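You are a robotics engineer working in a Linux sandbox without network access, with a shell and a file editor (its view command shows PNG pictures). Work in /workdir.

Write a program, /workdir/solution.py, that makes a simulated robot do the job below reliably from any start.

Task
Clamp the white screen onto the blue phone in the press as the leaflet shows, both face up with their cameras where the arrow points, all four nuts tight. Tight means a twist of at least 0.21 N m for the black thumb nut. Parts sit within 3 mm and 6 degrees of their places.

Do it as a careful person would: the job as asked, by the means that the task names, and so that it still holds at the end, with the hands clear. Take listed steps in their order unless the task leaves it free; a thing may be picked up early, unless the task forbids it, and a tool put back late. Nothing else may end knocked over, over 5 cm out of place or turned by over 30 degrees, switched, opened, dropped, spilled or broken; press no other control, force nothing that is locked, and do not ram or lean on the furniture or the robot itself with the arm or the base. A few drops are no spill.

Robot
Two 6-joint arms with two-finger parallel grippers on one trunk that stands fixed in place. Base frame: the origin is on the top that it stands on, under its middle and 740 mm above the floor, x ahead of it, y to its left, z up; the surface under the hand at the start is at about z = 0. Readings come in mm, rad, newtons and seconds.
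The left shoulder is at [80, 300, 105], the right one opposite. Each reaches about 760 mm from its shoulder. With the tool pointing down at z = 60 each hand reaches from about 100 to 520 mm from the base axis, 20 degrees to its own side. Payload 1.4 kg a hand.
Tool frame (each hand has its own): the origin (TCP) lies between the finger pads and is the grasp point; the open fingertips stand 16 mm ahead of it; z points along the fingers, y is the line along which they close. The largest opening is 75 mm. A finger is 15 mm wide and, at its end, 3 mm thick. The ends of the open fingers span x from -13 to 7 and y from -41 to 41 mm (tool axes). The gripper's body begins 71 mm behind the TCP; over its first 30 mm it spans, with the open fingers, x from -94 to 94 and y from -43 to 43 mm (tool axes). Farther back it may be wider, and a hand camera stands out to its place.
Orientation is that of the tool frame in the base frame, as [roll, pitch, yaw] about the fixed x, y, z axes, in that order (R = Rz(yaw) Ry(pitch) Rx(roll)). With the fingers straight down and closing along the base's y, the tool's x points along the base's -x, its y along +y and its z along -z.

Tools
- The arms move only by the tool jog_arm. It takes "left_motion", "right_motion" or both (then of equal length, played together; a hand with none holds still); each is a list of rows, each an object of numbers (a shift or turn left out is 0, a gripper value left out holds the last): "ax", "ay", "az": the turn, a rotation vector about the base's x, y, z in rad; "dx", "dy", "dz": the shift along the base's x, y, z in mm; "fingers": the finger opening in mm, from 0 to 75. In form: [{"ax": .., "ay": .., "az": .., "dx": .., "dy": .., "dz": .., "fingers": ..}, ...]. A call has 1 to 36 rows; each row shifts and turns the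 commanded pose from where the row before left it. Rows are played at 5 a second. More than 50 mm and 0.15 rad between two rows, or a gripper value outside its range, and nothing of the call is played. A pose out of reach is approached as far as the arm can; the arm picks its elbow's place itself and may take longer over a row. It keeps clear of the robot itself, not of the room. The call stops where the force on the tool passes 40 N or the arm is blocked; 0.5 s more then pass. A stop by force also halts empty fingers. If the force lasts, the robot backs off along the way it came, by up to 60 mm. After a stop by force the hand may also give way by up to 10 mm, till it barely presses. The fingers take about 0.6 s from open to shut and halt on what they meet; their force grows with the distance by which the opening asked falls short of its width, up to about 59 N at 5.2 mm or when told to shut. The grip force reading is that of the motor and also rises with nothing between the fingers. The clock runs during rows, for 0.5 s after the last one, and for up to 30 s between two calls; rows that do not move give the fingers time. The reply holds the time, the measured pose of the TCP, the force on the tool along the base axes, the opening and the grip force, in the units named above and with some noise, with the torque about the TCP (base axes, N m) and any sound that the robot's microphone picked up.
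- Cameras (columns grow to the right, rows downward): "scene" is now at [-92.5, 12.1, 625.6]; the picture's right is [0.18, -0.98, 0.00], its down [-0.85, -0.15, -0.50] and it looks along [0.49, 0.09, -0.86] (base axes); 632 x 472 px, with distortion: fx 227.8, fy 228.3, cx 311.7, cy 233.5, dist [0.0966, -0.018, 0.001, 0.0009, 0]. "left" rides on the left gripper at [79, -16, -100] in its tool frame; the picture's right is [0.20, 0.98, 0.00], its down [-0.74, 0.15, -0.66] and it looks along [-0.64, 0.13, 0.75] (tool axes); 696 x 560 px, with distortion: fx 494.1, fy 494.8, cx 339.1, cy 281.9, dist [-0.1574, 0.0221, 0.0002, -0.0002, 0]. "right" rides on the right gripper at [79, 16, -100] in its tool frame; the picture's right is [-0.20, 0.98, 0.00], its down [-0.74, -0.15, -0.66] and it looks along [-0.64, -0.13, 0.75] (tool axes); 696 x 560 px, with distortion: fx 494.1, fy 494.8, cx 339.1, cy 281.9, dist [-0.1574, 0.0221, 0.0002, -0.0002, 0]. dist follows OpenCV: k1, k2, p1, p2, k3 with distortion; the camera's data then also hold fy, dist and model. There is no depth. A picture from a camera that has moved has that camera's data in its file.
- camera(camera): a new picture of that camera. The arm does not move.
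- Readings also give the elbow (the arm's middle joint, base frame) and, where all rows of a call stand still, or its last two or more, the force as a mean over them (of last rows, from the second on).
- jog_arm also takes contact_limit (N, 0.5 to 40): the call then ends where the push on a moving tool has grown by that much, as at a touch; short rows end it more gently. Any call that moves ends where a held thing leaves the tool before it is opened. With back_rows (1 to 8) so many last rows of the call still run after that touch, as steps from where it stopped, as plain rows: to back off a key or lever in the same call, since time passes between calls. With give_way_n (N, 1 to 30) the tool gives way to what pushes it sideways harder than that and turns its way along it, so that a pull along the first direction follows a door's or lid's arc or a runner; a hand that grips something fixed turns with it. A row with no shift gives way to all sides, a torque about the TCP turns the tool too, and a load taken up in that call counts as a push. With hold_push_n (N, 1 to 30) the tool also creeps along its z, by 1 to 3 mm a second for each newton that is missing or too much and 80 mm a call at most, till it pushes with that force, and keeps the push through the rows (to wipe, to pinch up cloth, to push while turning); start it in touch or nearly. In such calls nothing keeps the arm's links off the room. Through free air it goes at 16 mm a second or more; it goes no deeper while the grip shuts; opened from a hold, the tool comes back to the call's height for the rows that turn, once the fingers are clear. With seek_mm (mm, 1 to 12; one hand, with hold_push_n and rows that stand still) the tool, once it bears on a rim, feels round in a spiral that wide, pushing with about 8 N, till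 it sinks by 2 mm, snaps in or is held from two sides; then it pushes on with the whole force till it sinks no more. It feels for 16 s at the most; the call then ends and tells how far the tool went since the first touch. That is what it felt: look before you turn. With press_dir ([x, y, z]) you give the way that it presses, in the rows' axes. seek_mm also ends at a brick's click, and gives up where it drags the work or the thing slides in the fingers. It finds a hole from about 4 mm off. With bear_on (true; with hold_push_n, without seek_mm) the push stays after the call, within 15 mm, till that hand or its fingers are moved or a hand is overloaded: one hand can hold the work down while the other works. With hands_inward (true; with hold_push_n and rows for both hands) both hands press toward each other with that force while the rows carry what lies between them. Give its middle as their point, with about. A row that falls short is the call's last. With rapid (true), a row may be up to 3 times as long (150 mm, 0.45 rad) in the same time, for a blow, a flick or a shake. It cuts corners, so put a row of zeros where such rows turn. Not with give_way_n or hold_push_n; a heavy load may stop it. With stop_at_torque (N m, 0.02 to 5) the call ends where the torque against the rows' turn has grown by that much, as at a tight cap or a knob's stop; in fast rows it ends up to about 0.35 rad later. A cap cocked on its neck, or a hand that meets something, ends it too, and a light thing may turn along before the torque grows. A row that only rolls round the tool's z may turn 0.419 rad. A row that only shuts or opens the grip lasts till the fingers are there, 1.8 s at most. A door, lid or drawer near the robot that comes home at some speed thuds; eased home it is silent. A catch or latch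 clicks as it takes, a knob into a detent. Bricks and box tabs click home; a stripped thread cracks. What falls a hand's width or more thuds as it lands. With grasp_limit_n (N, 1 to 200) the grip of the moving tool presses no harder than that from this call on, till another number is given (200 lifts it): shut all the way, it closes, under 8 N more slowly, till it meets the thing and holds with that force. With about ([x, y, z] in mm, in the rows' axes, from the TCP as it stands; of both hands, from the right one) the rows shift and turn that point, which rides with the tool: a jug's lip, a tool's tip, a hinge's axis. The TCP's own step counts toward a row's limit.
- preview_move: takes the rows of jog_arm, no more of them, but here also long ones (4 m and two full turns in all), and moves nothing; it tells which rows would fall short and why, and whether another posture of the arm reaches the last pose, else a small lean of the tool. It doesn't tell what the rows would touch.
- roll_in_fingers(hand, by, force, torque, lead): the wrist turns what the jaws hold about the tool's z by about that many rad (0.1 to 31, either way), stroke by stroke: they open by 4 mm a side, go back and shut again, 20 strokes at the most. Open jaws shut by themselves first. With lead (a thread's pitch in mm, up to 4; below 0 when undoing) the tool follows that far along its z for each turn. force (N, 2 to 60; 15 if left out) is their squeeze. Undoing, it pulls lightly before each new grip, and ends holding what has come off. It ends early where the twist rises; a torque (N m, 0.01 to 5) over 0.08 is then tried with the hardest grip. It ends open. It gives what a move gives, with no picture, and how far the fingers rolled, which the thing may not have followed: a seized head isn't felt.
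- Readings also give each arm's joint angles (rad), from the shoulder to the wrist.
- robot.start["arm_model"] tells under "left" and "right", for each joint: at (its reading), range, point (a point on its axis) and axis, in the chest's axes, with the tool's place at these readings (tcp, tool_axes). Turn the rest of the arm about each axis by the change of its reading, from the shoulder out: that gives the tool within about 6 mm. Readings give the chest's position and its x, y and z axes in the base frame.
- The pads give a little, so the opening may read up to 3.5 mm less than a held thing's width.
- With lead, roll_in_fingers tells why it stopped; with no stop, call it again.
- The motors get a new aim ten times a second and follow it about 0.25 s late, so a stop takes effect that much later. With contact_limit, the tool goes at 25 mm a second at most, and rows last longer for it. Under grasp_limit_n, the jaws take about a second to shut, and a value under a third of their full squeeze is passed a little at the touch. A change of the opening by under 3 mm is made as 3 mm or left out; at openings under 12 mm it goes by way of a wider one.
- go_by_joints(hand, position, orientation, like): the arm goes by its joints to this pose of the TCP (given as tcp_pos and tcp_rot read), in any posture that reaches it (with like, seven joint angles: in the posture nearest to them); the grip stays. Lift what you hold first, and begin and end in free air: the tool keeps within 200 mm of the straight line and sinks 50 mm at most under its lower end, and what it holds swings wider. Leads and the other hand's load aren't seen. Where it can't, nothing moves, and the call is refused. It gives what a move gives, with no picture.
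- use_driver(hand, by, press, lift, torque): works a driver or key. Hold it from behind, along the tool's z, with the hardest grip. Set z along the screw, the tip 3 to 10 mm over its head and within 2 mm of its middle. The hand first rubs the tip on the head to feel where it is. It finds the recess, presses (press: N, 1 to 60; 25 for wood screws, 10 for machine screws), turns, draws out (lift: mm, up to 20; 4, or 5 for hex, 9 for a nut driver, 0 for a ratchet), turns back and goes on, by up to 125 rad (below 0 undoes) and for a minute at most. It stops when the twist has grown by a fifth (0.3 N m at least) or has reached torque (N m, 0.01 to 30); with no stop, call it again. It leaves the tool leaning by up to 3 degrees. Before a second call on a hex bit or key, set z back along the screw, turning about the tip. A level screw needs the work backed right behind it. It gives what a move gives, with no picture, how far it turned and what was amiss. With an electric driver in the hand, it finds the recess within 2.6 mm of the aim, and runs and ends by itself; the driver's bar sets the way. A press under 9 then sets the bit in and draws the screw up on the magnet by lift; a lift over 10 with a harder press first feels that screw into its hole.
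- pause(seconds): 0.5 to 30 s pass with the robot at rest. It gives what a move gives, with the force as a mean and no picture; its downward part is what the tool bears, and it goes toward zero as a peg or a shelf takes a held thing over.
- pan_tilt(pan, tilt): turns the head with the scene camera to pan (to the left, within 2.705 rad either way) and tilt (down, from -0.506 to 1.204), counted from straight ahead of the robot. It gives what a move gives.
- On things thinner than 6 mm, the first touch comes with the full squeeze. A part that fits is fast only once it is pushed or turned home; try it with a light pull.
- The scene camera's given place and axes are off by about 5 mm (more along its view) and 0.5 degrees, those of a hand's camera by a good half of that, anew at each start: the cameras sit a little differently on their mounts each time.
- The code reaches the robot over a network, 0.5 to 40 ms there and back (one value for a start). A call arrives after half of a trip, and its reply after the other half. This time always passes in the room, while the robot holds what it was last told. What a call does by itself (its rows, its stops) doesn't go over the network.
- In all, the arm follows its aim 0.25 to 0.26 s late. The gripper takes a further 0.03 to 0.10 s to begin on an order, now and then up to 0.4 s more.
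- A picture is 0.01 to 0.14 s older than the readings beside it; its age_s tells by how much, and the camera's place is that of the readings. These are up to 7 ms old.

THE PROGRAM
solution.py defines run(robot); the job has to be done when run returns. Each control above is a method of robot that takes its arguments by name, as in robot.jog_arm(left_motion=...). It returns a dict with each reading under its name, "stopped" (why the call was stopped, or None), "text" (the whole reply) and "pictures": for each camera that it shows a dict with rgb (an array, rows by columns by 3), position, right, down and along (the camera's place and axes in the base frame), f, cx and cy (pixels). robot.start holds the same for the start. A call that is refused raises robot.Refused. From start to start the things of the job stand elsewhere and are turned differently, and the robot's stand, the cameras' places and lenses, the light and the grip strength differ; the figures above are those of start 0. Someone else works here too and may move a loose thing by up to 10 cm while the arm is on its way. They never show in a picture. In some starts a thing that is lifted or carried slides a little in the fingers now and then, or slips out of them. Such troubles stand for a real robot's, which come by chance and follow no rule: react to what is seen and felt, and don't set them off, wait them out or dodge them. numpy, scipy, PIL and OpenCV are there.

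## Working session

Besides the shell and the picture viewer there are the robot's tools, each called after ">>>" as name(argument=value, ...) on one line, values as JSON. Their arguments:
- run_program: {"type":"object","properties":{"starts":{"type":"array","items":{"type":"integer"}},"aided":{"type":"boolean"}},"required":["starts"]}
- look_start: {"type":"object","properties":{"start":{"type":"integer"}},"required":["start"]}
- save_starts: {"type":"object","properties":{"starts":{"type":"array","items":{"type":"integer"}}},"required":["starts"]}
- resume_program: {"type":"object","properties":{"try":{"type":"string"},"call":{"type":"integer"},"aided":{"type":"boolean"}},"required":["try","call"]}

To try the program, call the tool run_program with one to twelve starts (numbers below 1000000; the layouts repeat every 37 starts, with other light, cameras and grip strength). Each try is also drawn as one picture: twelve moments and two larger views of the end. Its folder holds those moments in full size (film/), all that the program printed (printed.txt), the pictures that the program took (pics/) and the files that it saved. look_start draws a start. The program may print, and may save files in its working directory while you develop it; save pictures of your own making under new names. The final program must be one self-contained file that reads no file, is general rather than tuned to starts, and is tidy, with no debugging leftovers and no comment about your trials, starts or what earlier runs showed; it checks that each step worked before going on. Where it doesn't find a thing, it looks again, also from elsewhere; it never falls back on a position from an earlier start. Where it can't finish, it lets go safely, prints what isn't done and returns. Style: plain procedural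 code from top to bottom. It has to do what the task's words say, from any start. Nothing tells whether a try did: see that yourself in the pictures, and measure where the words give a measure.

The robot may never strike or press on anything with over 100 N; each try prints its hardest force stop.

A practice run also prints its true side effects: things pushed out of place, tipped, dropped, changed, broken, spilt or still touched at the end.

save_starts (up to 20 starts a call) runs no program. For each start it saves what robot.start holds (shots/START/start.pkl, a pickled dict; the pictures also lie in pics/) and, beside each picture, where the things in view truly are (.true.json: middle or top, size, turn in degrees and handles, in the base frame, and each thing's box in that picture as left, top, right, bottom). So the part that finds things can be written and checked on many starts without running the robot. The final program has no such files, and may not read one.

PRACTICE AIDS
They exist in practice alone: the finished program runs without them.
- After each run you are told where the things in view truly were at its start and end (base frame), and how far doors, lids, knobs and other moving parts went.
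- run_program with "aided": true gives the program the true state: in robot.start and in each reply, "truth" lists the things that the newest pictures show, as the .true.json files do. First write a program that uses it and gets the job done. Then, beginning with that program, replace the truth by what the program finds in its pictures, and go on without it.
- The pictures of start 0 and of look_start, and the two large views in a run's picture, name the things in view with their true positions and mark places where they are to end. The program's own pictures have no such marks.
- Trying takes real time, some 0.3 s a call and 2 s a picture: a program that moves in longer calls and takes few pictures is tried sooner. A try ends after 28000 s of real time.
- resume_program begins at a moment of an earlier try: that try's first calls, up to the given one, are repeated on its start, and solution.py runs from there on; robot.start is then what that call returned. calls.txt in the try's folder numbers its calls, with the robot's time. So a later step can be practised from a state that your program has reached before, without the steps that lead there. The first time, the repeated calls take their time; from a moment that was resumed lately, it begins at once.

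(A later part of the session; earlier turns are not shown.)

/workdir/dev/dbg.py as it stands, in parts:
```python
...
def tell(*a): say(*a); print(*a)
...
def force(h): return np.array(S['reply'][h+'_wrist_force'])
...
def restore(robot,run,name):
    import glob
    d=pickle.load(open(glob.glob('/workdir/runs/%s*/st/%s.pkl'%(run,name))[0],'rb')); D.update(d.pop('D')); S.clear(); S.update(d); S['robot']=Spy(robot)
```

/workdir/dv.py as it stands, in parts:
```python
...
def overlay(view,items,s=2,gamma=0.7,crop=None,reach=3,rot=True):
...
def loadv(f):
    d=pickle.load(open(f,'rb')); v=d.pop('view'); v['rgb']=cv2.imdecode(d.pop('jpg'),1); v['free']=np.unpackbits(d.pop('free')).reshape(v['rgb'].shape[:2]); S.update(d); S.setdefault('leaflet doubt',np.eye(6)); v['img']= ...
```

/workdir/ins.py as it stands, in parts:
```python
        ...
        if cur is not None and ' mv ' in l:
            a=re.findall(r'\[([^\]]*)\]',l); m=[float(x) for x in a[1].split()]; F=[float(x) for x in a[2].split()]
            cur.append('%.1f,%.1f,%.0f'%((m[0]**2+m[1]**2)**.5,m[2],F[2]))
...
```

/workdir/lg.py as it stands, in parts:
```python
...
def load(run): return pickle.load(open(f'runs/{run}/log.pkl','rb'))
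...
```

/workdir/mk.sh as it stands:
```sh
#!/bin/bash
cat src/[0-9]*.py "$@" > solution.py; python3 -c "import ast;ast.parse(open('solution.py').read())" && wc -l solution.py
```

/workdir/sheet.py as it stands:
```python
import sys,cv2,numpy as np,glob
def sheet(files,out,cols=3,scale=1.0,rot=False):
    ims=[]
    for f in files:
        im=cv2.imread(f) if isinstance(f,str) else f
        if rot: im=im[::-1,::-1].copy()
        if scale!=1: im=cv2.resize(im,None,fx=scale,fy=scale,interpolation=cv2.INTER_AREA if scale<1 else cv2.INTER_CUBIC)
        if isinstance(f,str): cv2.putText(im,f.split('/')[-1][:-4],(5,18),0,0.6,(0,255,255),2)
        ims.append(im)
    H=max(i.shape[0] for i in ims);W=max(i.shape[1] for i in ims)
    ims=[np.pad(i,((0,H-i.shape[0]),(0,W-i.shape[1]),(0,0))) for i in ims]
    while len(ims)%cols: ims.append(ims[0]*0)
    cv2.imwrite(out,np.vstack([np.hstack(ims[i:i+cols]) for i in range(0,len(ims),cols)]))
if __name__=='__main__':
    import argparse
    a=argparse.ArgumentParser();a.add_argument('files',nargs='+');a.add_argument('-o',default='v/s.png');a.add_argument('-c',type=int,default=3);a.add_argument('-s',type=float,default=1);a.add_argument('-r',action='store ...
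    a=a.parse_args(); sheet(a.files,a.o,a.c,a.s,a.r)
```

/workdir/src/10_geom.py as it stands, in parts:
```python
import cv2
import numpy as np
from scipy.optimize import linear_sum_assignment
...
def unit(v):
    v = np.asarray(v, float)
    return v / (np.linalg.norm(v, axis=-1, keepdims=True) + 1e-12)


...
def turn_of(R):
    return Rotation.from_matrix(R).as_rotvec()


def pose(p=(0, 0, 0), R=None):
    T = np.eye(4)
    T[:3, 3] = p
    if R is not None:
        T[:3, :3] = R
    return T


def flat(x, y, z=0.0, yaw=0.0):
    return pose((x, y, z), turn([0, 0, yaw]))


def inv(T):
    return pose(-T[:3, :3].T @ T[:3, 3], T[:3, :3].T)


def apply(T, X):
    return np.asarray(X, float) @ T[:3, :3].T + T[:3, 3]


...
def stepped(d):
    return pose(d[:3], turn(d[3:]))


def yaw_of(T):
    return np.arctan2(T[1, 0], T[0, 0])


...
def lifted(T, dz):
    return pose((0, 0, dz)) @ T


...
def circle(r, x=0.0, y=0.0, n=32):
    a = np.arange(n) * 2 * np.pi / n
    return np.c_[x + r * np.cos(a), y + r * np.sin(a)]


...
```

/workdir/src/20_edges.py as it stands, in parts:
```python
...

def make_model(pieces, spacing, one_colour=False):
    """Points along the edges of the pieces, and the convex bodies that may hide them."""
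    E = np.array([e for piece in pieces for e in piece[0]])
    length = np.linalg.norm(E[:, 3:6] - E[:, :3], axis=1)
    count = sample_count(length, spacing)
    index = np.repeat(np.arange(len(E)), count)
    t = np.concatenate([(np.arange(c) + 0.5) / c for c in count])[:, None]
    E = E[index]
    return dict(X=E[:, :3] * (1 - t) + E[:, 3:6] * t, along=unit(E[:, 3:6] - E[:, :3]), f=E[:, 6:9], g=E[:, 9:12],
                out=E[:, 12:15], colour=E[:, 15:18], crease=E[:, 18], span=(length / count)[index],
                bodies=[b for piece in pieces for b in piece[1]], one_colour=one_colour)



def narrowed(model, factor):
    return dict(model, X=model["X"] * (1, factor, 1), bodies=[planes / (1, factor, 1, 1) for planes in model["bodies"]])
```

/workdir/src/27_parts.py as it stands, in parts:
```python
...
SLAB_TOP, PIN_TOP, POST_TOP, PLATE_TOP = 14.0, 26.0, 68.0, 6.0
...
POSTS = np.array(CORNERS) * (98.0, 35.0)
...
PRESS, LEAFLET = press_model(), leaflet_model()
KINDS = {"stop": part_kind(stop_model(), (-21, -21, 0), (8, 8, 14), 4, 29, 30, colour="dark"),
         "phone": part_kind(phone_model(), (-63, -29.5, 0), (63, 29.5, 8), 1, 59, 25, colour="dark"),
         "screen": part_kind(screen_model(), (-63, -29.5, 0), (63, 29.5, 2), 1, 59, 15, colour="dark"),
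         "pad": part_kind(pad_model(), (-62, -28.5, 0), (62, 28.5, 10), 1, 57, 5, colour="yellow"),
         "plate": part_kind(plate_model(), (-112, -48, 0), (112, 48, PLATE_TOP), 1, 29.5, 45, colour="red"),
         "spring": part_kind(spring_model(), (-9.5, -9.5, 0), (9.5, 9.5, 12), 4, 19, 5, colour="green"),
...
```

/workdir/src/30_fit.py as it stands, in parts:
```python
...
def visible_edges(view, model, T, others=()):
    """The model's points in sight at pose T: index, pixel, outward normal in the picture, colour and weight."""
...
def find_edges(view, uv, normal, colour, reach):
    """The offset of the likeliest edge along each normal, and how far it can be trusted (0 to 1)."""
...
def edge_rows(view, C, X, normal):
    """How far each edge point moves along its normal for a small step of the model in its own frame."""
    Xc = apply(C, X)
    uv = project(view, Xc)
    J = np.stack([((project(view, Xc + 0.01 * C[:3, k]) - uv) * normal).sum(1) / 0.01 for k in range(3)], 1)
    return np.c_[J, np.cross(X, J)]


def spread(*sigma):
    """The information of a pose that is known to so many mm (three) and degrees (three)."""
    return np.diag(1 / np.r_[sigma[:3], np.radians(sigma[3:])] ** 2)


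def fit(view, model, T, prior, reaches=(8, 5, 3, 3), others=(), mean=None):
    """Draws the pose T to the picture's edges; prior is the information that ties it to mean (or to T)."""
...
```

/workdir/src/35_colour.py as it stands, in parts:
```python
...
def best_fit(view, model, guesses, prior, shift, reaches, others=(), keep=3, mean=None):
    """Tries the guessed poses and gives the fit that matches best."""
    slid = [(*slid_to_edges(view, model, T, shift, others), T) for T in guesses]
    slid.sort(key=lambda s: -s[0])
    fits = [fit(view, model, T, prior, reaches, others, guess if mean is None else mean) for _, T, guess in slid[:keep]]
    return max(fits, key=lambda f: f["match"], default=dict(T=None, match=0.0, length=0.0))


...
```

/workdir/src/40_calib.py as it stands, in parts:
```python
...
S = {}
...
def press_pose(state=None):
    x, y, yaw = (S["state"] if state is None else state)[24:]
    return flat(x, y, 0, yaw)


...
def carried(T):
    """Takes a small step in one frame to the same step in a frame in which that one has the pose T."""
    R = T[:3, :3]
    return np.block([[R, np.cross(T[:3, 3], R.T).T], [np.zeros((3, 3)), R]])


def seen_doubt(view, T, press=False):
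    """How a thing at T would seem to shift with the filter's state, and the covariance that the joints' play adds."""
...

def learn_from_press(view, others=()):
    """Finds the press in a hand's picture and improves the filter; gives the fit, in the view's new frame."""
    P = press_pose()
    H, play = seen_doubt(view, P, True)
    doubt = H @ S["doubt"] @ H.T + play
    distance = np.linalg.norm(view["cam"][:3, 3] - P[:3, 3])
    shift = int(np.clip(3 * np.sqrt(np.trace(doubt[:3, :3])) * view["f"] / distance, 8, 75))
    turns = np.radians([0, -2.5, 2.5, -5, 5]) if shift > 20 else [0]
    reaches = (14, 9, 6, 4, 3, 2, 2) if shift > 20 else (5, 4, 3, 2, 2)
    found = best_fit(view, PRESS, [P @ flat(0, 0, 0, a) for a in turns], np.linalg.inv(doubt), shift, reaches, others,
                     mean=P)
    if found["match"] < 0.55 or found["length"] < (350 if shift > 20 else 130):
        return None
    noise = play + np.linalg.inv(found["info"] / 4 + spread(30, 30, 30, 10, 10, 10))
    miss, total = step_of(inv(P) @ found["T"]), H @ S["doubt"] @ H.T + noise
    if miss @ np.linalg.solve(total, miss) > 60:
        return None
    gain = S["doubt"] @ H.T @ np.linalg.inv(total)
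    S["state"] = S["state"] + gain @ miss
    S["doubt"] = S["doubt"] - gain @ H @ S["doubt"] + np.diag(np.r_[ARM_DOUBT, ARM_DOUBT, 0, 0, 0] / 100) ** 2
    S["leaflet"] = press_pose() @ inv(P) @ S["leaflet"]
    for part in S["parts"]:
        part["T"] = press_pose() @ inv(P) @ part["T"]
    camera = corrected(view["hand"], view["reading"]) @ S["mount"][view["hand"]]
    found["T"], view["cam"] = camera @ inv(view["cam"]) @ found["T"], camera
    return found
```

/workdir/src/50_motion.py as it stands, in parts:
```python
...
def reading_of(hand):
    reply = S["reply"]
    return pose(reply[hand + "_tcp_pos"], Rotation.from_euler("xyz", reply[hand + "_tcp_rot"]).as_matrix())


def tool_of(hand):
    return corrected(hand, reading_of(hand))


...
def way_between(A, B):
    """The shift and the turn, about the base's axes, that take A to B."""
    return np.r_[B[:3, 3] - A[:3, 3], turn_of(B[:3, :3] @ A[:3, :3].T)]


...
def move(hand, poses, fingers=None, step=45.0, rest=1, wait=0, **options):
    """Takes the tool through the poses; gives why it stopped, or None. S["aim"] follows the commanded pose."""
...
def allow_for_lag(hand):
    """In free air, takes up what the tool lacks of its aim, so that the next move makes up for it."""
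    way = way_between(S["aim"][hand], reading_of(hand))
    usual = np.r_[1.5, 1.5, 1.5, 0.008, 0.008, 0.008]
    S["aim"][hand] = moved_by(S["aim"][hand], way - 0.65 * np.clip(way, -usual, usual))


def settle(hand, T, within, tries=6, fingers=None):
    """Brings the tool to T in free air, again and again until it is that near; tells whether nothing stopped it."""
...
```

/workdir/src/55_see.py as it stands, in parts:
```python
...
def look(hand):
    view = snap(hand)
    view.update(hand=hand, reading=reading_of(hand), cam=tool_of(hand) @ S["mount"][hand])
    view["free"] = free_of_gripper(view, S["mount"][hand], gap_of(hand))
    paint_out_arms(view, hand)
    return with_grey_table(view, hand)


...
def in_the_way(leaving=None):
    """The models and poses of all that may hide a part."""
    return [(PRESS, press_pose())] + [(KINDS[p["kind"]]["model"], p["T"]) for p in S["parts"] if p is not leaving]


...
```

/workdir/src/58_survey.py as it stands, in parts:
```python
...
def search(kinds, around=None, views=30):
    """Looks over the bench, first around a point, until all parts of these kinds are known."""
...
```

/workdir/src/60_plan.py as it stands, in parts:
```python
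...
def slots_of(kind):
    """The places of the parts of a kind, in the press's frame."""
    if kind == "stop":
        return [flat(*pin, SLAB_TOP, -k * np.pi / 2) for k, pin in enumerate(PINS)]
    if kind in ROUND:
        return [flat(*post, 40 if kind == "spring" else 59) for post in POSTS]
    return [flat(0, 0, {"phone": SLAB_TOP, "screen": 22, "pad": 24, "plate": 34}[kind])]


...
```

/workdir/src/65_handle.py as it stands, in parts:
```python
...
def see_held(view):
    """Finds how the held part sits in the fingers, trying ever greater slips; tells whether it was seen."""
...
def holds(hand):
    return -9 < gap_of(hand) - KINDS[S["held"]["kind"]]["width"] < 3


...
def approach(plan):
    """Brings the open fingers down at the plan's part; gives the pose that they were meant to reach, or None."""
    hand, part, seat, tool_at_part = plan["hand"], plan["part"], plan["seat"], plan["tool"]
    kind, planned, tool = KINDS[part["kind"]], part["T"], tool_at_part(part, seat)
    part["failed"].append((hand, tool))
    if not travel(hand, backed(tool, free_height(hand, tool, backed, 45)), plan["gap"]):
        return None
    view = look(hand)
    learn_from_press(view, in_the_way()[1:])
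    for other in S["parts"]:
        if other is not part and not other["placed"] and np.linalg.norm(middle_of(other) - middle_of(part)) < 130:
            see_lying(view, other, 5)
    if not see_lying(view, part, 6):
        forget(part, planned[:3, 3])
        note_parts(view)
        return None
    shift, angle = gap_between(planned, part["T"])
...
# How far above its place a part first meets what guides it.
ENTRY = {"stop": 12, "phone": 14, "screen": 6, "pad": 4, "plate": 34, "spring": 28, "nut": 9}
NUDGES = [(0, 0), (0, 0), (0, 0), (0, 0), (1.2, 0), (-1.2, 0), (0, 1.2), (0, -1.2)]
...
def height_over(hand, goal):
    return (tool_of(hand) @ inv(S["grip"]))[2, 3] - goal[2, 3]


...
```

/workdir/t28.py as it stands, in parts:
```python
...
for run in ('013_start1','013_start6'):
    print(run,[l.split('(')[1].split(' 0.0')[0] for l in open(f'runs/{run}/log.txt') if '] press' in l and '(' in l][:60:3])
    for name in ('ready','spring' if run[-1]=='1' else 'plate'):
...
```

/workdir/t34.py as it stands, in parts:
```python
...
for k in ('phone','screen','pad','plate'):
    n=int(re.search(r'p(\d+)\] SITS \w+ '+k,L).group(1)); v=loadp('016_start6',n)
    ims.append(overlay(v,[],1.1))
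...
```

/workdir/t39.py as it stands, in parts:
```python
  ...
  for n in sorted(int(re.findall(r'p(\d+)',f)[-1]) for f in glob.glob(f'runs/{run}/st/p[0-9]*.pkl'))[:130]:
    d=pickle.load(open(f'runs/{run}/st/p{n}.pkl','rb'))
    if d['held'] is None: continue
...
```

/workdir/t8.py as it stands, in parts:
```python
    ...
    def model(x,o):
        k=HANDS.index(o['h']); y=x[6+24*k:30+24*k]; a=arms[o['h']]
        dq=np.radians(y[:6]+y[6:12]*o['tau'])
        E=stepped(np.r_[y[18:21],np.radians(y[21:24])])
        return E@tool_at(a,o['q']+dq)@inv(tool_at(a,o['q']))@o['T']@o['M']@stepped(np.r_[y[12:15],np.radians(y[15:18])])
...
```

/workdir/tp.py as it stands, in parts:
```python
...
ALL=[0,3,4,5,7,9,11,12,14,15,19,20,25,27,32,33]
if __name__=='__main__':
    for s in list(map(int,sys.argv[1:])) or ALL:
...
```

View /workdir/v/s.png

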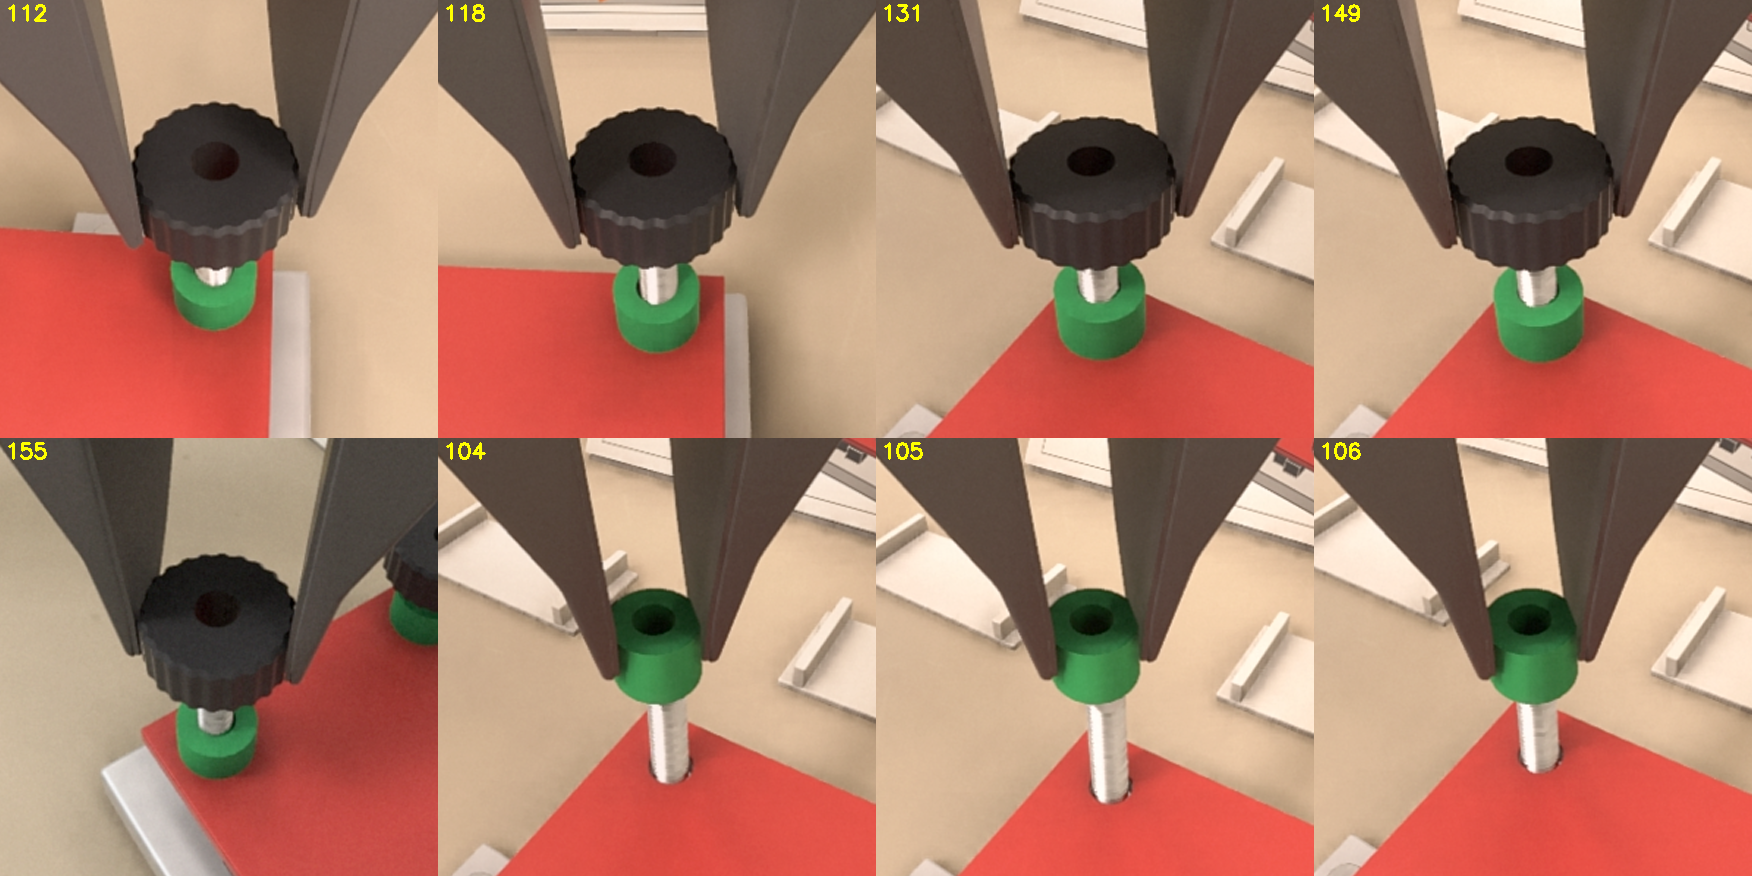

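```bash
cd /workdir; cat > t40.py <<'E'
from dv import *
import re
def joined(items):
    out={}
    for k in ('X','along','f','g','out','colour','crease','span'):
        out[k]=np.concatenate([apply(T,m[k]) if k=='X' else m[k]@T[:3,:3].T if k in('along','f','g','out') else m[k] for m,T in items])
    out['bodies']=[b@inv(T) for m,T in items for b in m['bodies']]; out['one_colour']=False
    return out
def attempts(run,kind):
    L=open(f'runs/{run}/log.txt').read().split('\n'); cur=None; res=[]
    for i,l in enumerate(L):
        if ' PLAN ' in l: w=l.split(); cur=(w[3],w[6])
        if cur and cur[0]==kind and 'settle' in l and ' mv ' in L[i+1] and any('press' in x for x in L[i-1:i]):
            g=lambda l:[float(x) for x in re.findall(r'\[([^\]]*)\]',l)[1].split()]
            res.append((int(re.search(r'p(\d+)\]',l).group(1)),int(cur[1]),g(l),g(L[i+1]),L[i-1].split()[4]))
    return res
if __name__=='__main__':
  kind=sys.argv[1]
  for run in sys.argv[2:]:
    last=None;k=0
    for n,slot,st,mv,pm in attempts(run,kind):
        k=k+1 if last==n-1 else 1; last=n
        v=loadv(f'runs/{run}/st/p{n}.pkl'); see_held(v); f=learn_from_press(v,in_the_way()[1:]); P0=press_pose() if f is None else f['T']
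        P=press_pose(); use=[p for p in S['parts'] if p['placed'] and p['kind'] in('plate','spring')]
        M=joined([(PRESS,np.eye(4))]+[(KINDS[p['kind']]['model'],inv(P)@lifted(p['T'],0.5)) for p in use])
        oth=[(KINDS[p['kind']]['model'],p['T']) for p in S['parts'] if not any(p is u for u in use)]
        r=best_fit(v,M,[P0],spread(3,3,3,1,1,1),10,(5,4,3,2,2),oth,mean=P0)
        post=np.r_[POSTS[slot],POST_TOP]; d=apply(P0,post)-apply(r['T'],post)
        tot=d[:2]+P0[:2,:2]@NUDGES[min(k,7)]+st[:2]
        e=unit((v['cam'][:3,3]-apply(P0,post))[:2]); E=np.array([e,[-e[1],e[0]]])
        print(n,slot,pm,'%.2f %d'%(r['match'],r['length']),'d',np.r_[E@d[:2],d[2]].round(1),'tot',(E@tot).round(1),'mv',(E@np.subtract(mv,st)[:2]).round(1),'OK' if mv[2]<2.4 else '')
E
python t40.py nut 020_start5 020_start9
```

```text
119 2 0.80 0.71 934 d [0.7 0.  2.7] tot [0.7 0.2] mv [0.6 0.1] 
120 2 0.90 0.77 1003 d [ 0.8 -0.3  1.8] tot [ 1.1 -0.6] mv [ 0.2 -0.5] OK
126 0 0.86 0.67 926 d [1.8 0.2 2.9] tot [2.1 0.7] mv [0.1 0.3] 
127 0 0.55 0.76 1070 d [ 1.3 -0.2  2.3] tot [1.4 0.3] mv [0.2 0.3] 
128 0 0.60 0.77 1086 d [ 1.1 -0.4  1.4] tot [ 1.  -0.3] mv [ 0.9 -0. ] 
129 0 0.81 0.77 1089 d [0.6 0.3 1. ] tot [-0.6  0.9] mv [0.1 0.2] OK
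135 1 0.89 0.76 913 d [0.6 0.5 1.2] tot [ 0.2 -0.2] mv [1.  0.5] 
136 1 0.95 0.76 874 d [0.9 0.5 1.3] tot [0.7 1. ] mv [-0.2  0. ] 
137 1 0.95 0.77 867 d [1.1 0.4 1.4] tot [0.9 0.4] mv [1.1 0.8] 
138 1 0.97 0.79 930 d [1.  0.4 1.3] tot [0.3 0.2] mv [0.4 1.1] 
139 1 1.00 0.81 945 d [1.2 0.3 1.4] tot [2.4 0.7] mv [1.1 0.3] 
140 1 0.96 0.79 928 d [0.9 0.4 1.3] tot [ 0.9 -0.5] mv [-0.4 -0.3] OK
146 3 0.85 0.59 1224 d [ 0.4 -0.2  3.6] tot [0.  0.4] mv [1.4 0.6] 
147 3 0.79 0.57 1201 d [-0.1 -0.2  2.1] tot [-0.2 -0.1] mv [ 1.  -0.2] 
148 3 0.67 0.58 1216 d [ 0.1 -0.4  2.9] tot [-0.2  0.1] mv [-0.6 -0.1] 
149 3 0.73 0.58 1212 d [ 0.4 -0.4  3.1] tot [-0.5  0.1] mv [-0.2  0.1] OK
112 1 0.89 0.72 883 d [-0.3  0.1  0.6] tot [-0.7  0.1] mv [-0.2  0.1] OK
118 0 0.88 0.72 848 d [ 0.3 -0.8  2.6] tot [ 0.1 -0.9] mv [ 1.  -0.3] 
119 0 0.89 0.74 843 d [ 0.2 -0.7  2.2] tot [ 0.2 -0.8] mv [ 1.1 -0.9] 
120 0 0.91 0.73 851 d [ 0.  -0.6  2.3] tot [ 0.7 -0.5] mv [0.6 0.1] 
121 0 0.95 0.76 859 d [ 0.1 -0.6  2.3] tot [0.7 0.8] mv [-0.6 -0. ] OK
130 3 none 0.86 748 d [1.4 0.4 3.8] tot [2.1 0.3] mv [-0.2  0. ] 
131 3 none 0.88 783 d [1.1 0.3 2.8] tot [ 0.6 -0.1] mv [2.  0.5] 
132 3 none 0.87 793 d [1.1 1.  3.4] tot [1.4 1.5] mv [0.9 0.3] 
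133 3 none 0.88 797 d [ 1.6 -0.1  2.8] tot [3.1 1.9] mv [ 0.3 -0.7] 
134 3 none 0.87 783 d [1.2 0.1 3.3] tot [ 1.4 -0.8] mv [ 0.7 -0. ] 
135 3 none 0.88 800 d [0.9 1.3 3. ] tot [-0.1  1.5] mv [ 1.4 -0. ] 
136 3 none 0.87 775 d [0.9 1.5 3.3] tot [1.8 0.8] mv [0.9 0.4] 
138 3 none 0.87 774 d [1.1 0.8 3.4] tot [1.  0.5] mv [0.6 0. ] 
139 3 none 0.87 776 d [1.1 0.8 3. ] tot [1.7 0.4] mv [0.4 0.1] 
140 3 none 0.85 755 d [1.5 0.8 3.9] tot [2.1 0.7] mv [-0.4 -0.1] 
141 3 none 0.87 779 d [1.2 0.5 3.1] tot [2.  1.5] mv [1.3 0.1] 
142 3 none 0.87 780 d [1.3 0.4 3.3] tot [ 0.5 -0.6] mv [1.3 0.8] 
143 3 none 0.87 787 d [ 1.5 -0.4  3.3] tot [0.5 0.3] mv [0.1 0.5] 
144 3 none 0.87 755 d [1.4 0.5 3.7] tot [ 2.2 -0.9] mv [1.5 0.8] 
146 3 none 0.87 750 d [ 1.1 -0.   3.6] tot [1.4 0.4] mv [0.2 0.6] 
147 3 none 0.87 777 d [ 1.3 -0.5  3.4] tot [ 0.8 -1.1] mv [2.  0.3] 
148 3 none 0.88 791 d [1.3 0.7 2.8] tot [1.1 0.2] mv [1.6 0.6] 
149 3 none 0.87 776 d [1.1 0.3 3.4] tot [2.2 1. ] mv [-0.8  0.5] OK
155 2 0.90 0.83 1047 d [-0.5  1.6  3.9] tot [-0.7  1.3] mv [ 1.4 -0.4] 
156 2 0.91 0.76 946 d [-1.1  1.5  3.3] tot [-0.9  2. ] mv [-0.9 -1.8] OK
```

```bash
cd /workdir; cat > t41.py <<'E'
from t40 import *
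ims=[]
for run,n in (('020_start5',146),('020_start9',155),('020_start9',131),('020_start5',126)):
        v=loadv(f'runs/{run}/st/p{n}.pkl'); see_held(v); f=learn_from_press(v,in_the_way()[1:]); P0=press_pose() if f is None else f['T']
        P=press_pose(); use=[p for p in S['parts'] if p['placed'] and p['kind'] in('plate','spring')]
        M=joined([(PRESS,np.eye(4))]+[(KINDS[p['kind']]['model'],inv(P)@lifted(p['T'],0.5)) for p in use])
        oth=[(KINDS[p['kind']]['model'],p['T']) for p in S['parts'] if not any(p is u for u in use)]
        ims.append(overlay(v,[(M,P0,oth),(KINDS['nut']['model'],S['held']['T'])],2)[350:])
sheet(ims[:2],'v/s.png',1)
E
python t41.py
```

```text
(no output)
```

View /workdir/v/s.png

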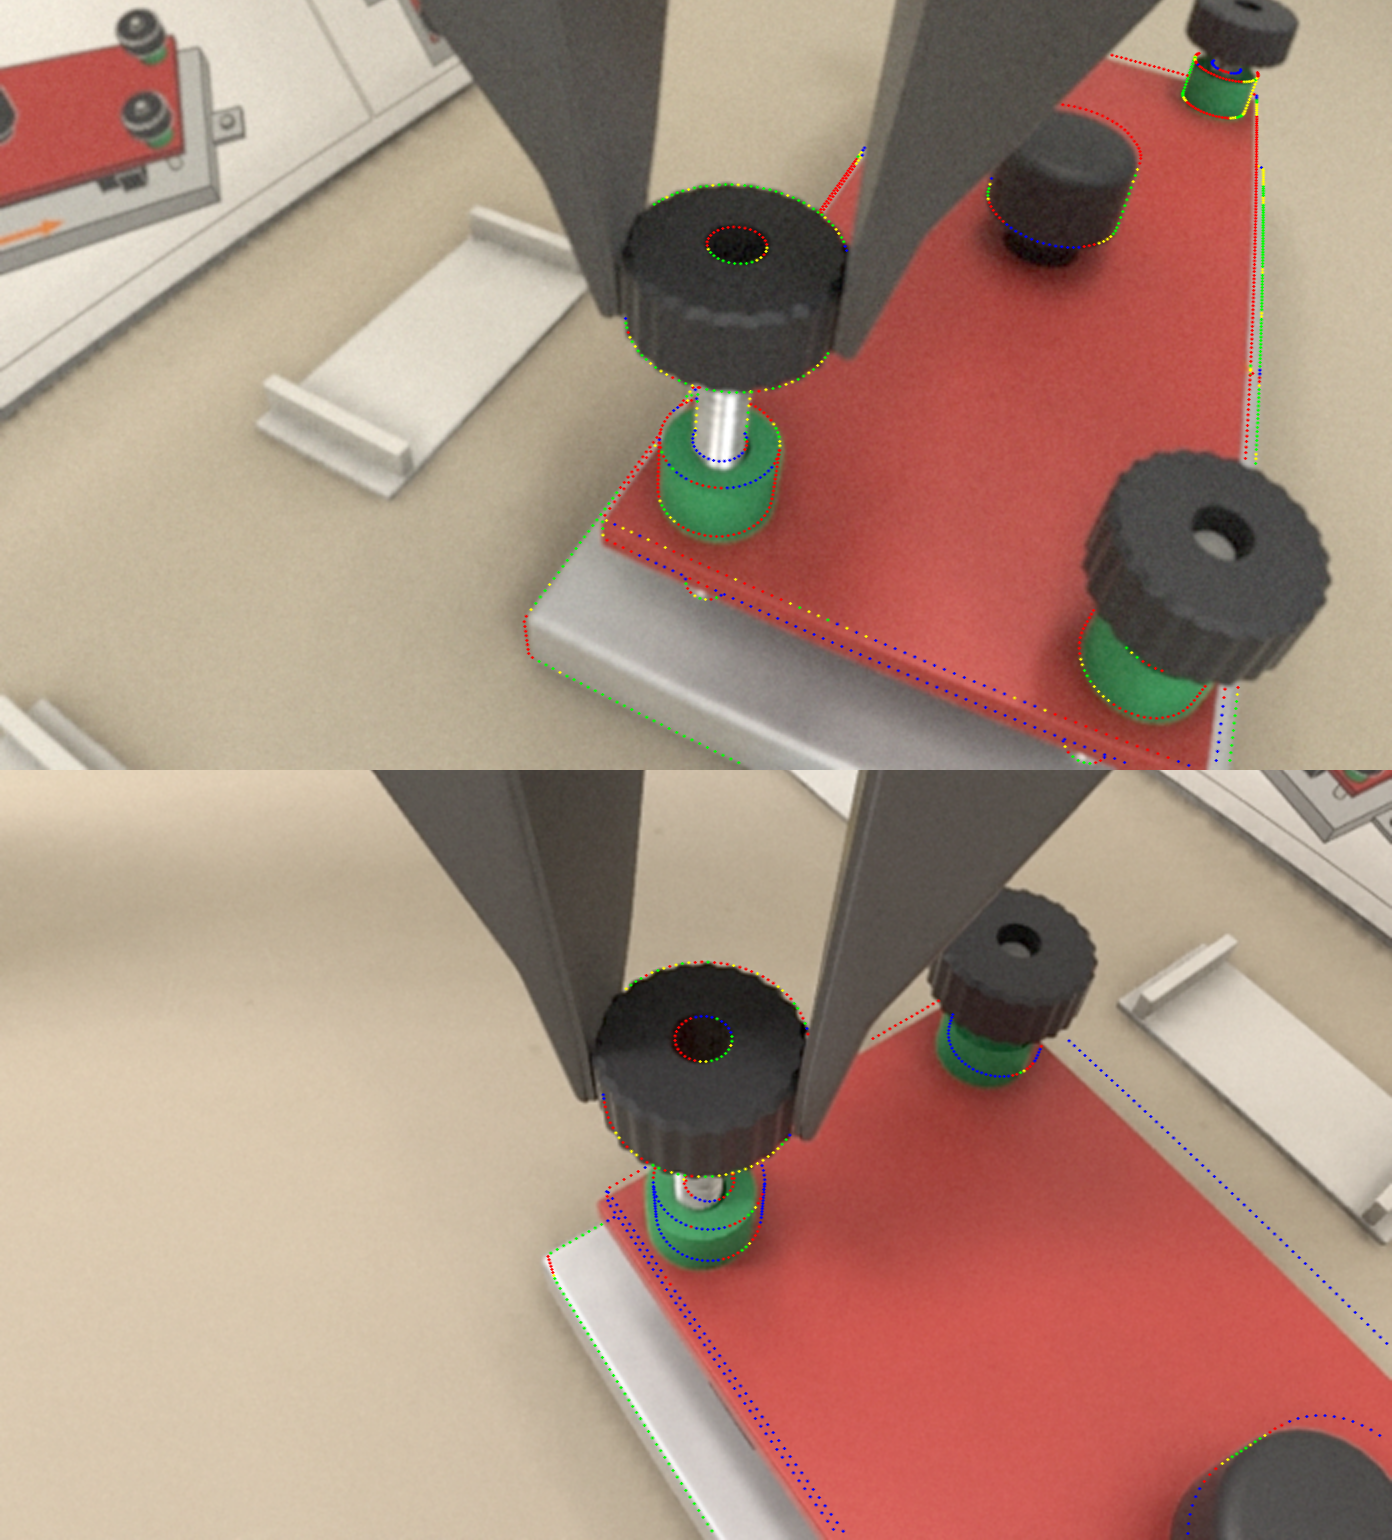

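```bash
cd /workdir; cat > t42.py <<'E'
from t40 import *
def joint(run,ns):
    # unknown: plate pose, spring poses (press frame); per view press pose
    rel={}; views=[]
    for n in ns:
        v=loadv(f'runs/{run}/st/p{n}.pkl'); P=press_pose()
        if S['held']: see_held(v)
        parts=[p for p in S['parts'] if p['placed'] and p['kind'] in('plate','spring')]
        if not any(p['kind']=='plate' for p in parts): continue
        keys=[(p['kind'],p['slot']) for p in parts]
        for k,p in zip(keys,parts): rel.setdefault(k,inv(P)@p['T'])
        oth=[(KINDS[p['kind']]['model'],inv(P)@p['T'],(p['kind'],p.get('slot'))) for p in S['parts'] if p['placed']]
        held=[(KINDS[S['held']['kind']]['model'],S['held']['T'])] if S['held'] else []
        M=joined([(PRESS,np.eye(4))]+[(KINDS[k[0]]['model'],rel[k]) for k in keys])
        r=best_fit(v,M,[P],spread(3,3,3,1,1,1),14,(5,4,3,2,2),[(m,P@T) for m,T,k in oth if k not in keys]+held,mean=P)
        if r['match']>0.5: views.append(dict(v=v,P=r['T'],P0=P,keys=keys,oth=oth,held=held,n=n))
    K=list(rel); nom=dict(rel)
    for it in range(5):
        N=6*(len(K)+len(views)); A=np.zeros((N,N)); b=np.zeros(N); tot={}
        for j,w in enumerate(views):
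            v,P=w['v'],w['P']; sj=slice(6*(len(K)+j),6*(len(K)+j+1))
            for k in ['press']+w['keys']:
                m,T=(PRESS,np.eye(4)) if k=='press' else (KINDS[k[0]]['model'],rel[k])
                oth=[(mm,P@rel.get(kk,TT)) for mm,TT,kk in w['oth'] if kk!=k]+w['held']+([] if k=='press' else [(PRESS,P)])
                i,uv,nn,c,wt=visible_edges(v,m,P@T,oth)
                if len(i)<3: continue
                o,t=find_edges(v,uv,nn,c,4 if it<2 else 2); ww=wt*t/(1+(o/(2 if it<2 else 0.8))**2)**2
                J=edge_rows(v,inv(v['cam'])@P@T,m['X'][i],nn); Jp=J@carried(inv(T))
                A[sj,sj]+=Jp.T@(Jp*ww[:,None]); b[sj]+=Jp.T@(ww*o)
                x=tot.setdefault(k if k=='press' else k[0],[0,0]); x[0]+=(wt*t*(abs(o)<1)).sum(); x[1]+=wt.sum()
                if k!='press':
                    sk=slice(6*K.index(k),6*K.index(k)+6); A[sk,sk]+=J.T@(J*ww[:,None]); b[sk]+=J.T@(ww*o); C=J.T@(Jp*ww[:,None]); A[sk,sj]+=C; A[sj,sk]+=C.T
            A[sj,sj]+=spread(5,5,5,2,2,2)
        for i,k in enumerate(K): A[6*i:6*i+6,6*i:6*i+6]+=spread(2,2,2,2,2,1)
        d=np.linalg.solve(A,b).reshape(-1,6)
        for k,x in zip(K,d): rel[k]=rel[k]@stepped(x)
        for w,x in zip(views,d[len(K):]): w['P']=w['P']@stepped(x)
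    for k in K: print(k,np.r_[rel[k][:3,3]-nom[k][:3,3],np.degrees(turn_of(rel[k][:3,:3]@nom[k][:3,:3].T))].round(2))
    print({k:round(a/b,2) for k,(a,b) in tot.items()},len(views))
    return views,rel
if __name__=='__main__':
  for run,ns in (('020_start5',list(range(84,150,2))),('020_start9',list(range(74,130,2))+[155,156,157])):
    views,rel=joint(run,ns)
    print([ (w['n'],round((w['P']-w['P0'])[2,3],1)) for w in views])
E
python t42.py
```

```text
('plate', 0) [-0.39  0.24 -0.64  0.09 -0.09 -0.12]
('spring', 0) [ 0.8   0.36  0.    0.05 -0.11 -0.67]
('spring', 1) [ 0.5   0.2  -0.13  0.28 -0.39  0.09]
('spring', 2) [ 0.04 -0.85 -0.29 -0.46  0.47  0.55]
('spring', 3) [ 0.13 -0.25 -0.3   0.64  0.14 -0.13]
{'press': np.float64(0.72), 'plate': np.float64(0.82), 'spring': np.float64(0.79)} 29
[(84, np.float64(2.3)), (86, np.float64(0.2)), (88, np.float64(0.5)), (92, np.float64(-5.4)), (94, np.float64(-1.3)), (96, np.float64(-0.3)), (98, np.float64(-0.6)), (100, np.float64(-1.1)), (102, np.float64(-0.7)), (104, np.float64(-0.9)), (106, np.float64(0.4)), (108, np.float64(-0.5)), (110, np.float64(-0.4)), (112, np.float64(-0.6)), (114, np.float64(-0.5)), (116, np.float64(-1.7)), (118, np.float64(-2.1)), (120, np.float64(-1.6)), (126, np.float64(-1.8)), (128, np.float64(-0.8)), (130, np.float64(-1.0)), (134, np.float64(0.1)), (136, np.float64(-0.5)), (138, np.float64(0.2)), (140, np.float64(0.0)), (142, np.float64(0.6)), (144, np.float64(-0.1)), (146, np.float64(-0.4)), (148, np.float64(-0.6))]
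('plate', 0) [ 0.51 -0.44 -1.38  0.02  0.06  0.01]
('spring', 1) [ 0.27  0.06 -0.85  0.13 -0.1  -0.21]
('spring', 0) [-0.75  0.26 -0.82  0.37 -0.28  0.03]
('spring', 2) [ 0.44  0.01 -0.64  0.05  0.76 -0.49]
('spring', 3) [ 0.35 -0.52 -0.36 -0.13  0.19  0.02]
{'press': np.float64(0.88), 'plate': np.float64(0.87), 'spring': np.float64(0.86)} 22
[(78, np.float64(-0.9)), (80, np.float64(-0.9)), (82, np.float64(-0.0)), (84, np.float64(-0.0)), (88, np.float64(0.1)), (90, np.float64(-0.3)), (92, np.float64(-4.3)), (94, np.float64(-3.4)), (96, np.float64(-0.0)), (98, np.float64(0.4)), (100, np.float64(0.3)), (102, np.float64(1.3)), (104, np.float64(-0.5)), (106, np.float64(0.0)), (112, np.float64(-0.8)), (118, np.float64(0.1)), (120, np.float64(0.5)), (122, np.float64(0.9)), (126, np.float64(-0.4)), (155, np.float64(-1.6)), (156, np.float64(-1.1)), (157, np.float64(-1.1))]
```

```bash
cd /workdir; python3 - <<'E'
p='src/20_edges.py'; s=open(p).read()
s=s.replace('''


def narrowed(''','''

def joined(models):
    """One model made of several, each at its pose."""
    whole = {key: np.concatenate([model[key] for model, _ in models]) for key in ("colour", "crease", "span")}
    whole.update({key: np.vstack([model[key] @ T[:3, :3].T for model, T in models]) for key in ("along", "f", "g", "out")})
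    return dict(whole, X=np.vstack([apply(T, model["X"]) for model, T in models]), one_colour=False,
                bodies=[planes @ inv(T) for model, T in models for planes in model["bodies"]])


def narrowed(''')
open(p,'w').write(s)
p='src/40_calib.py'; s=open(p).read()
a=s.index('def learn_from_press'); b=s.index('    noise = play')
s=s[:a]+'''def models_of(parts):
    return [(KINDS[part["kind"]]["model"], part["T"]) for part in parts]


def fit_press(view, doubt, shift):
    """Fits the press. The plate and the springs on it help, but they have some play on the posts, which then decide."""
    P = press_pose()
    helps = [part["placed"] and part["kind"] in ("plate", "spring") for part in S["parts"]]
    helpers = [(model, inv(P) @ T) for model, T in models_of(compress(S["parts"], helps))]
    others = models_of(part for part, helping in zip(S["parts"], helps) if not helping)
    guesses = [P @ flat(0, 0, 0, a) for a in (np.radians([0, -2.5, 2.5, -5, 5]) if shift > 20 else [0])]
    reaches = (14, 9, 6, 4, 3, 2, 2) if shift > 20 else (5, 4, 3, 2, 2)
    found = best_fit(view, joined([(PRESS, np.eye(4))] + helpers), guesses, np.linalg.inv(doubt), shift, reaches, others, mean=P)
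    if helpers and found["match"] > 0:
        play = np.linalg.inv(spread(0.5, 0.5, 0.5, 0.2, 0.2, 0.2))
        prior = np.linalg.inv(np.linalg.inv(found["info"] + np.linalg.inv(doubt)) + play)
        bare = fit(view, PRESS, found["T"], prior, (4, 3, 2), others + [(model, found["T"] @ T) for model, T in helpers])
        found.update(T=bare["T"], info=bare["info"] + prior)
    return found


def learn_from_press(view):
    """Finds the press in a hand's picture and improves the filter; gives the fit, in the view's new frame."""
    P = press_pose()
    H, play = seen_doubt(view, P, True)
    doubt = H @ S["doubt"] @ H.T + play
    distance = np.linalg.norm(view["cam"][:3, 3] - P[:3, 3])
    shift = int(np.clip(3 * np.sqrt(np.trace(doubt[:3, :3])) * view["f"] / distance, 8, 75))
    found = fit_press(view, doubt, shift)
    if found["match"] < 0.55 or found["length"] < (350 if shift > 20 else 130):
        return None
'''+s[b:]
open(p,'w').write(s)
import glob
for p in glob.glob('src/*.py'):
    s=open(p).read()
    s=s.replace('learn_from_press(view, in_the_way()[1:])','learn_from_press(view)')
    s=s.replace('''[(KINDS[p["kind"]]["model"], p["T"]) for p in S["parts"] if p is not leaving]''','''models_of(part for part in S["parts"] if part is not leaving)''')
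    s=s.replace('import cv2\nimport numpy','from itertools import compress\n\nimport cv2\nimport numpy')
    s=s.replace('''flat(*post, 40 if kind == "spring" else 59)''','''flat(*post, 39.6 if kind == "spring" else 59)''').replace('"plate": 34}[kind])]','"plate": 33.4}[kind])]')
    s=s.replace('"plate": 34, "spring": 28, "nut": 9}','"plate": 34.6, "spring": 28.4, "nut": 9}')
    open(p,'w').write(s)
E
cat > dev/e8.py <<'E'
def offs(hand,slot):
    v=look(hand); ok=see_held(v); f=learn_from_press(v); P=press_pose() if f is None else f['T']
    return P,(tool_of(hand)@inv(S['grip']))[:3,3]-apply(P,np.r_[POSTS[slot],POST_TOP]),v
def run(robot):
    restore(robot,'020_start9','p130')
    for k in('view','jpg','free'): S.pop(k)
    for p in S['parts']:
        if p['placed'] and p['kind'] in('plate','spring'): p['T']=lifted(p['T'],-0.6 if p['kind']=='plate' else -0.4)
    hand='right'; slot=3; rng=np.random.default_rng(1)
    R=(tool_of(hand)@inv(S['grip']))[:3,:3]; slotT=flat(*POSTS[slot],59,yaw_of(inv(press_pose())@pose(R=R)))
    for t in range(44):
        if not holds(hand): tell('lost'); break
        P,d,v=offs(hand,slot); e=unit((v['cam'][:3,3]-apply(P,np.r_[POSTS[slot],0]))[:2]); E=np.array([e,[-e[1],e[0]]])
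        want=rng.normal(0,0.7,2) if t<36 else 2*circle(1,n=8)[t-36]
        goal=pose(np.r_[E.T@want,0])@P@slotT
        settle(hand,lifted(goal,12)@S['grip'],0.5,4)
        P,d,v=offs(hand,slot); T0=tool_of(hand); tr=[]
        if t<36:
            for h in (9.5,2):
                move(hand,[lifted(goal,h)@S['grip']],step=3); m=way_between(T0,tool_of(hand)); tr.append(np.r_[E@m[:2]+E@d[:2],d[2]+m[2]])
            tell(t,'seen',E@d[:2],'%.1f'%d[2],*tr,'OK' if tr[-1][2]<-4.5 else '')
        else:
            move(hand,[lifted(goal,8.5)@S['grip']],step=3)
            r=S['reply']=S['robot'].jog_arm(right_motion=[{}]*3,hold_push_n=6,seek_mm=4,press_dir=[0,0,-1]); S['aim'][hand]=reading_of(hand)
            m=way_between(T0,tool_of(hand)); tell(t,'seek',E@d[:2],np.r_[E@m[:2]+E@d[:2],d[2]+m[2]],force(hand),r['text'].split('\n')[0][:200])
        move(hand,[lifted(tool_of(hand),14-height_over(hand,goal))],step=6); allow_for_lag(hand)
E
./mk.sh dev/dbg.py dev/e8.py; python -c "
import pickle;print(pickle.load(open('runs/020_start9/st/p130.pkl','rb')).keys())"; grep "p130\]" runs/020_start9/log.txt | head -2; sed -n '435,441p' runs/020_start9/calls.txt | cut -c1-100
```

```text
2129 solution.py
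dict_keys(['reply', 'arm', 'parts', 'held', 'parked', 'mount', 'table', 'dice', 'home', 'aim', 'state', 'doubt', 'leaflet', 'leaflet doubt', 'grip', 'last seen', 'view', 'jpg', 'free'])
[433 p130]  refit nut 0.90 301 d [ 0.1 -0.  -0.1  0.1 -0.1  0. ]
[433 p130] press right none
435 581.2 s jog_arm
436 582.1 s jog_arm
437 583.7 s jog_arm
438 584.8 s jog_arm
439 584.9 s camera
440 585.9 s jog_arm
441 586.8 s jog_arm
```

```bash
cd /workdir; sed -n '432,434p' runs/020_start9/calls.txt; sed -i "s/d=pickle.load(open(glob.glob('\/workdir\/runs\/%s\*\/st\/%s.pkl'%(run,name))\[0\],'rb')); D.update(d.pop('D'))/d=pickle.load(open(glob.glob('\/workdir\/runs\/%s*\/st\/%s.pkl'%(run,name))[0],'rb')); D.update(d.pop('D',{}))/" dev/dbg.py; tail -2 dev/dbg.py | cut -c1-200; ./mk.sh dev/dbg.py dev/e8.py
```

```text
432 579.1 s jog_arm
433 579.2 s camera
434 580.2 s jog_arm
    import glob
    d=pickle.load(open(glob.glob('/workdir/runs/%s*/st/%s.pkl'%(run,name))[0],'rb')); D.update(d.pop('D',{})); S.clear(); S.update(d); S['robot']=Spy(robot)
2129 solution.py
```

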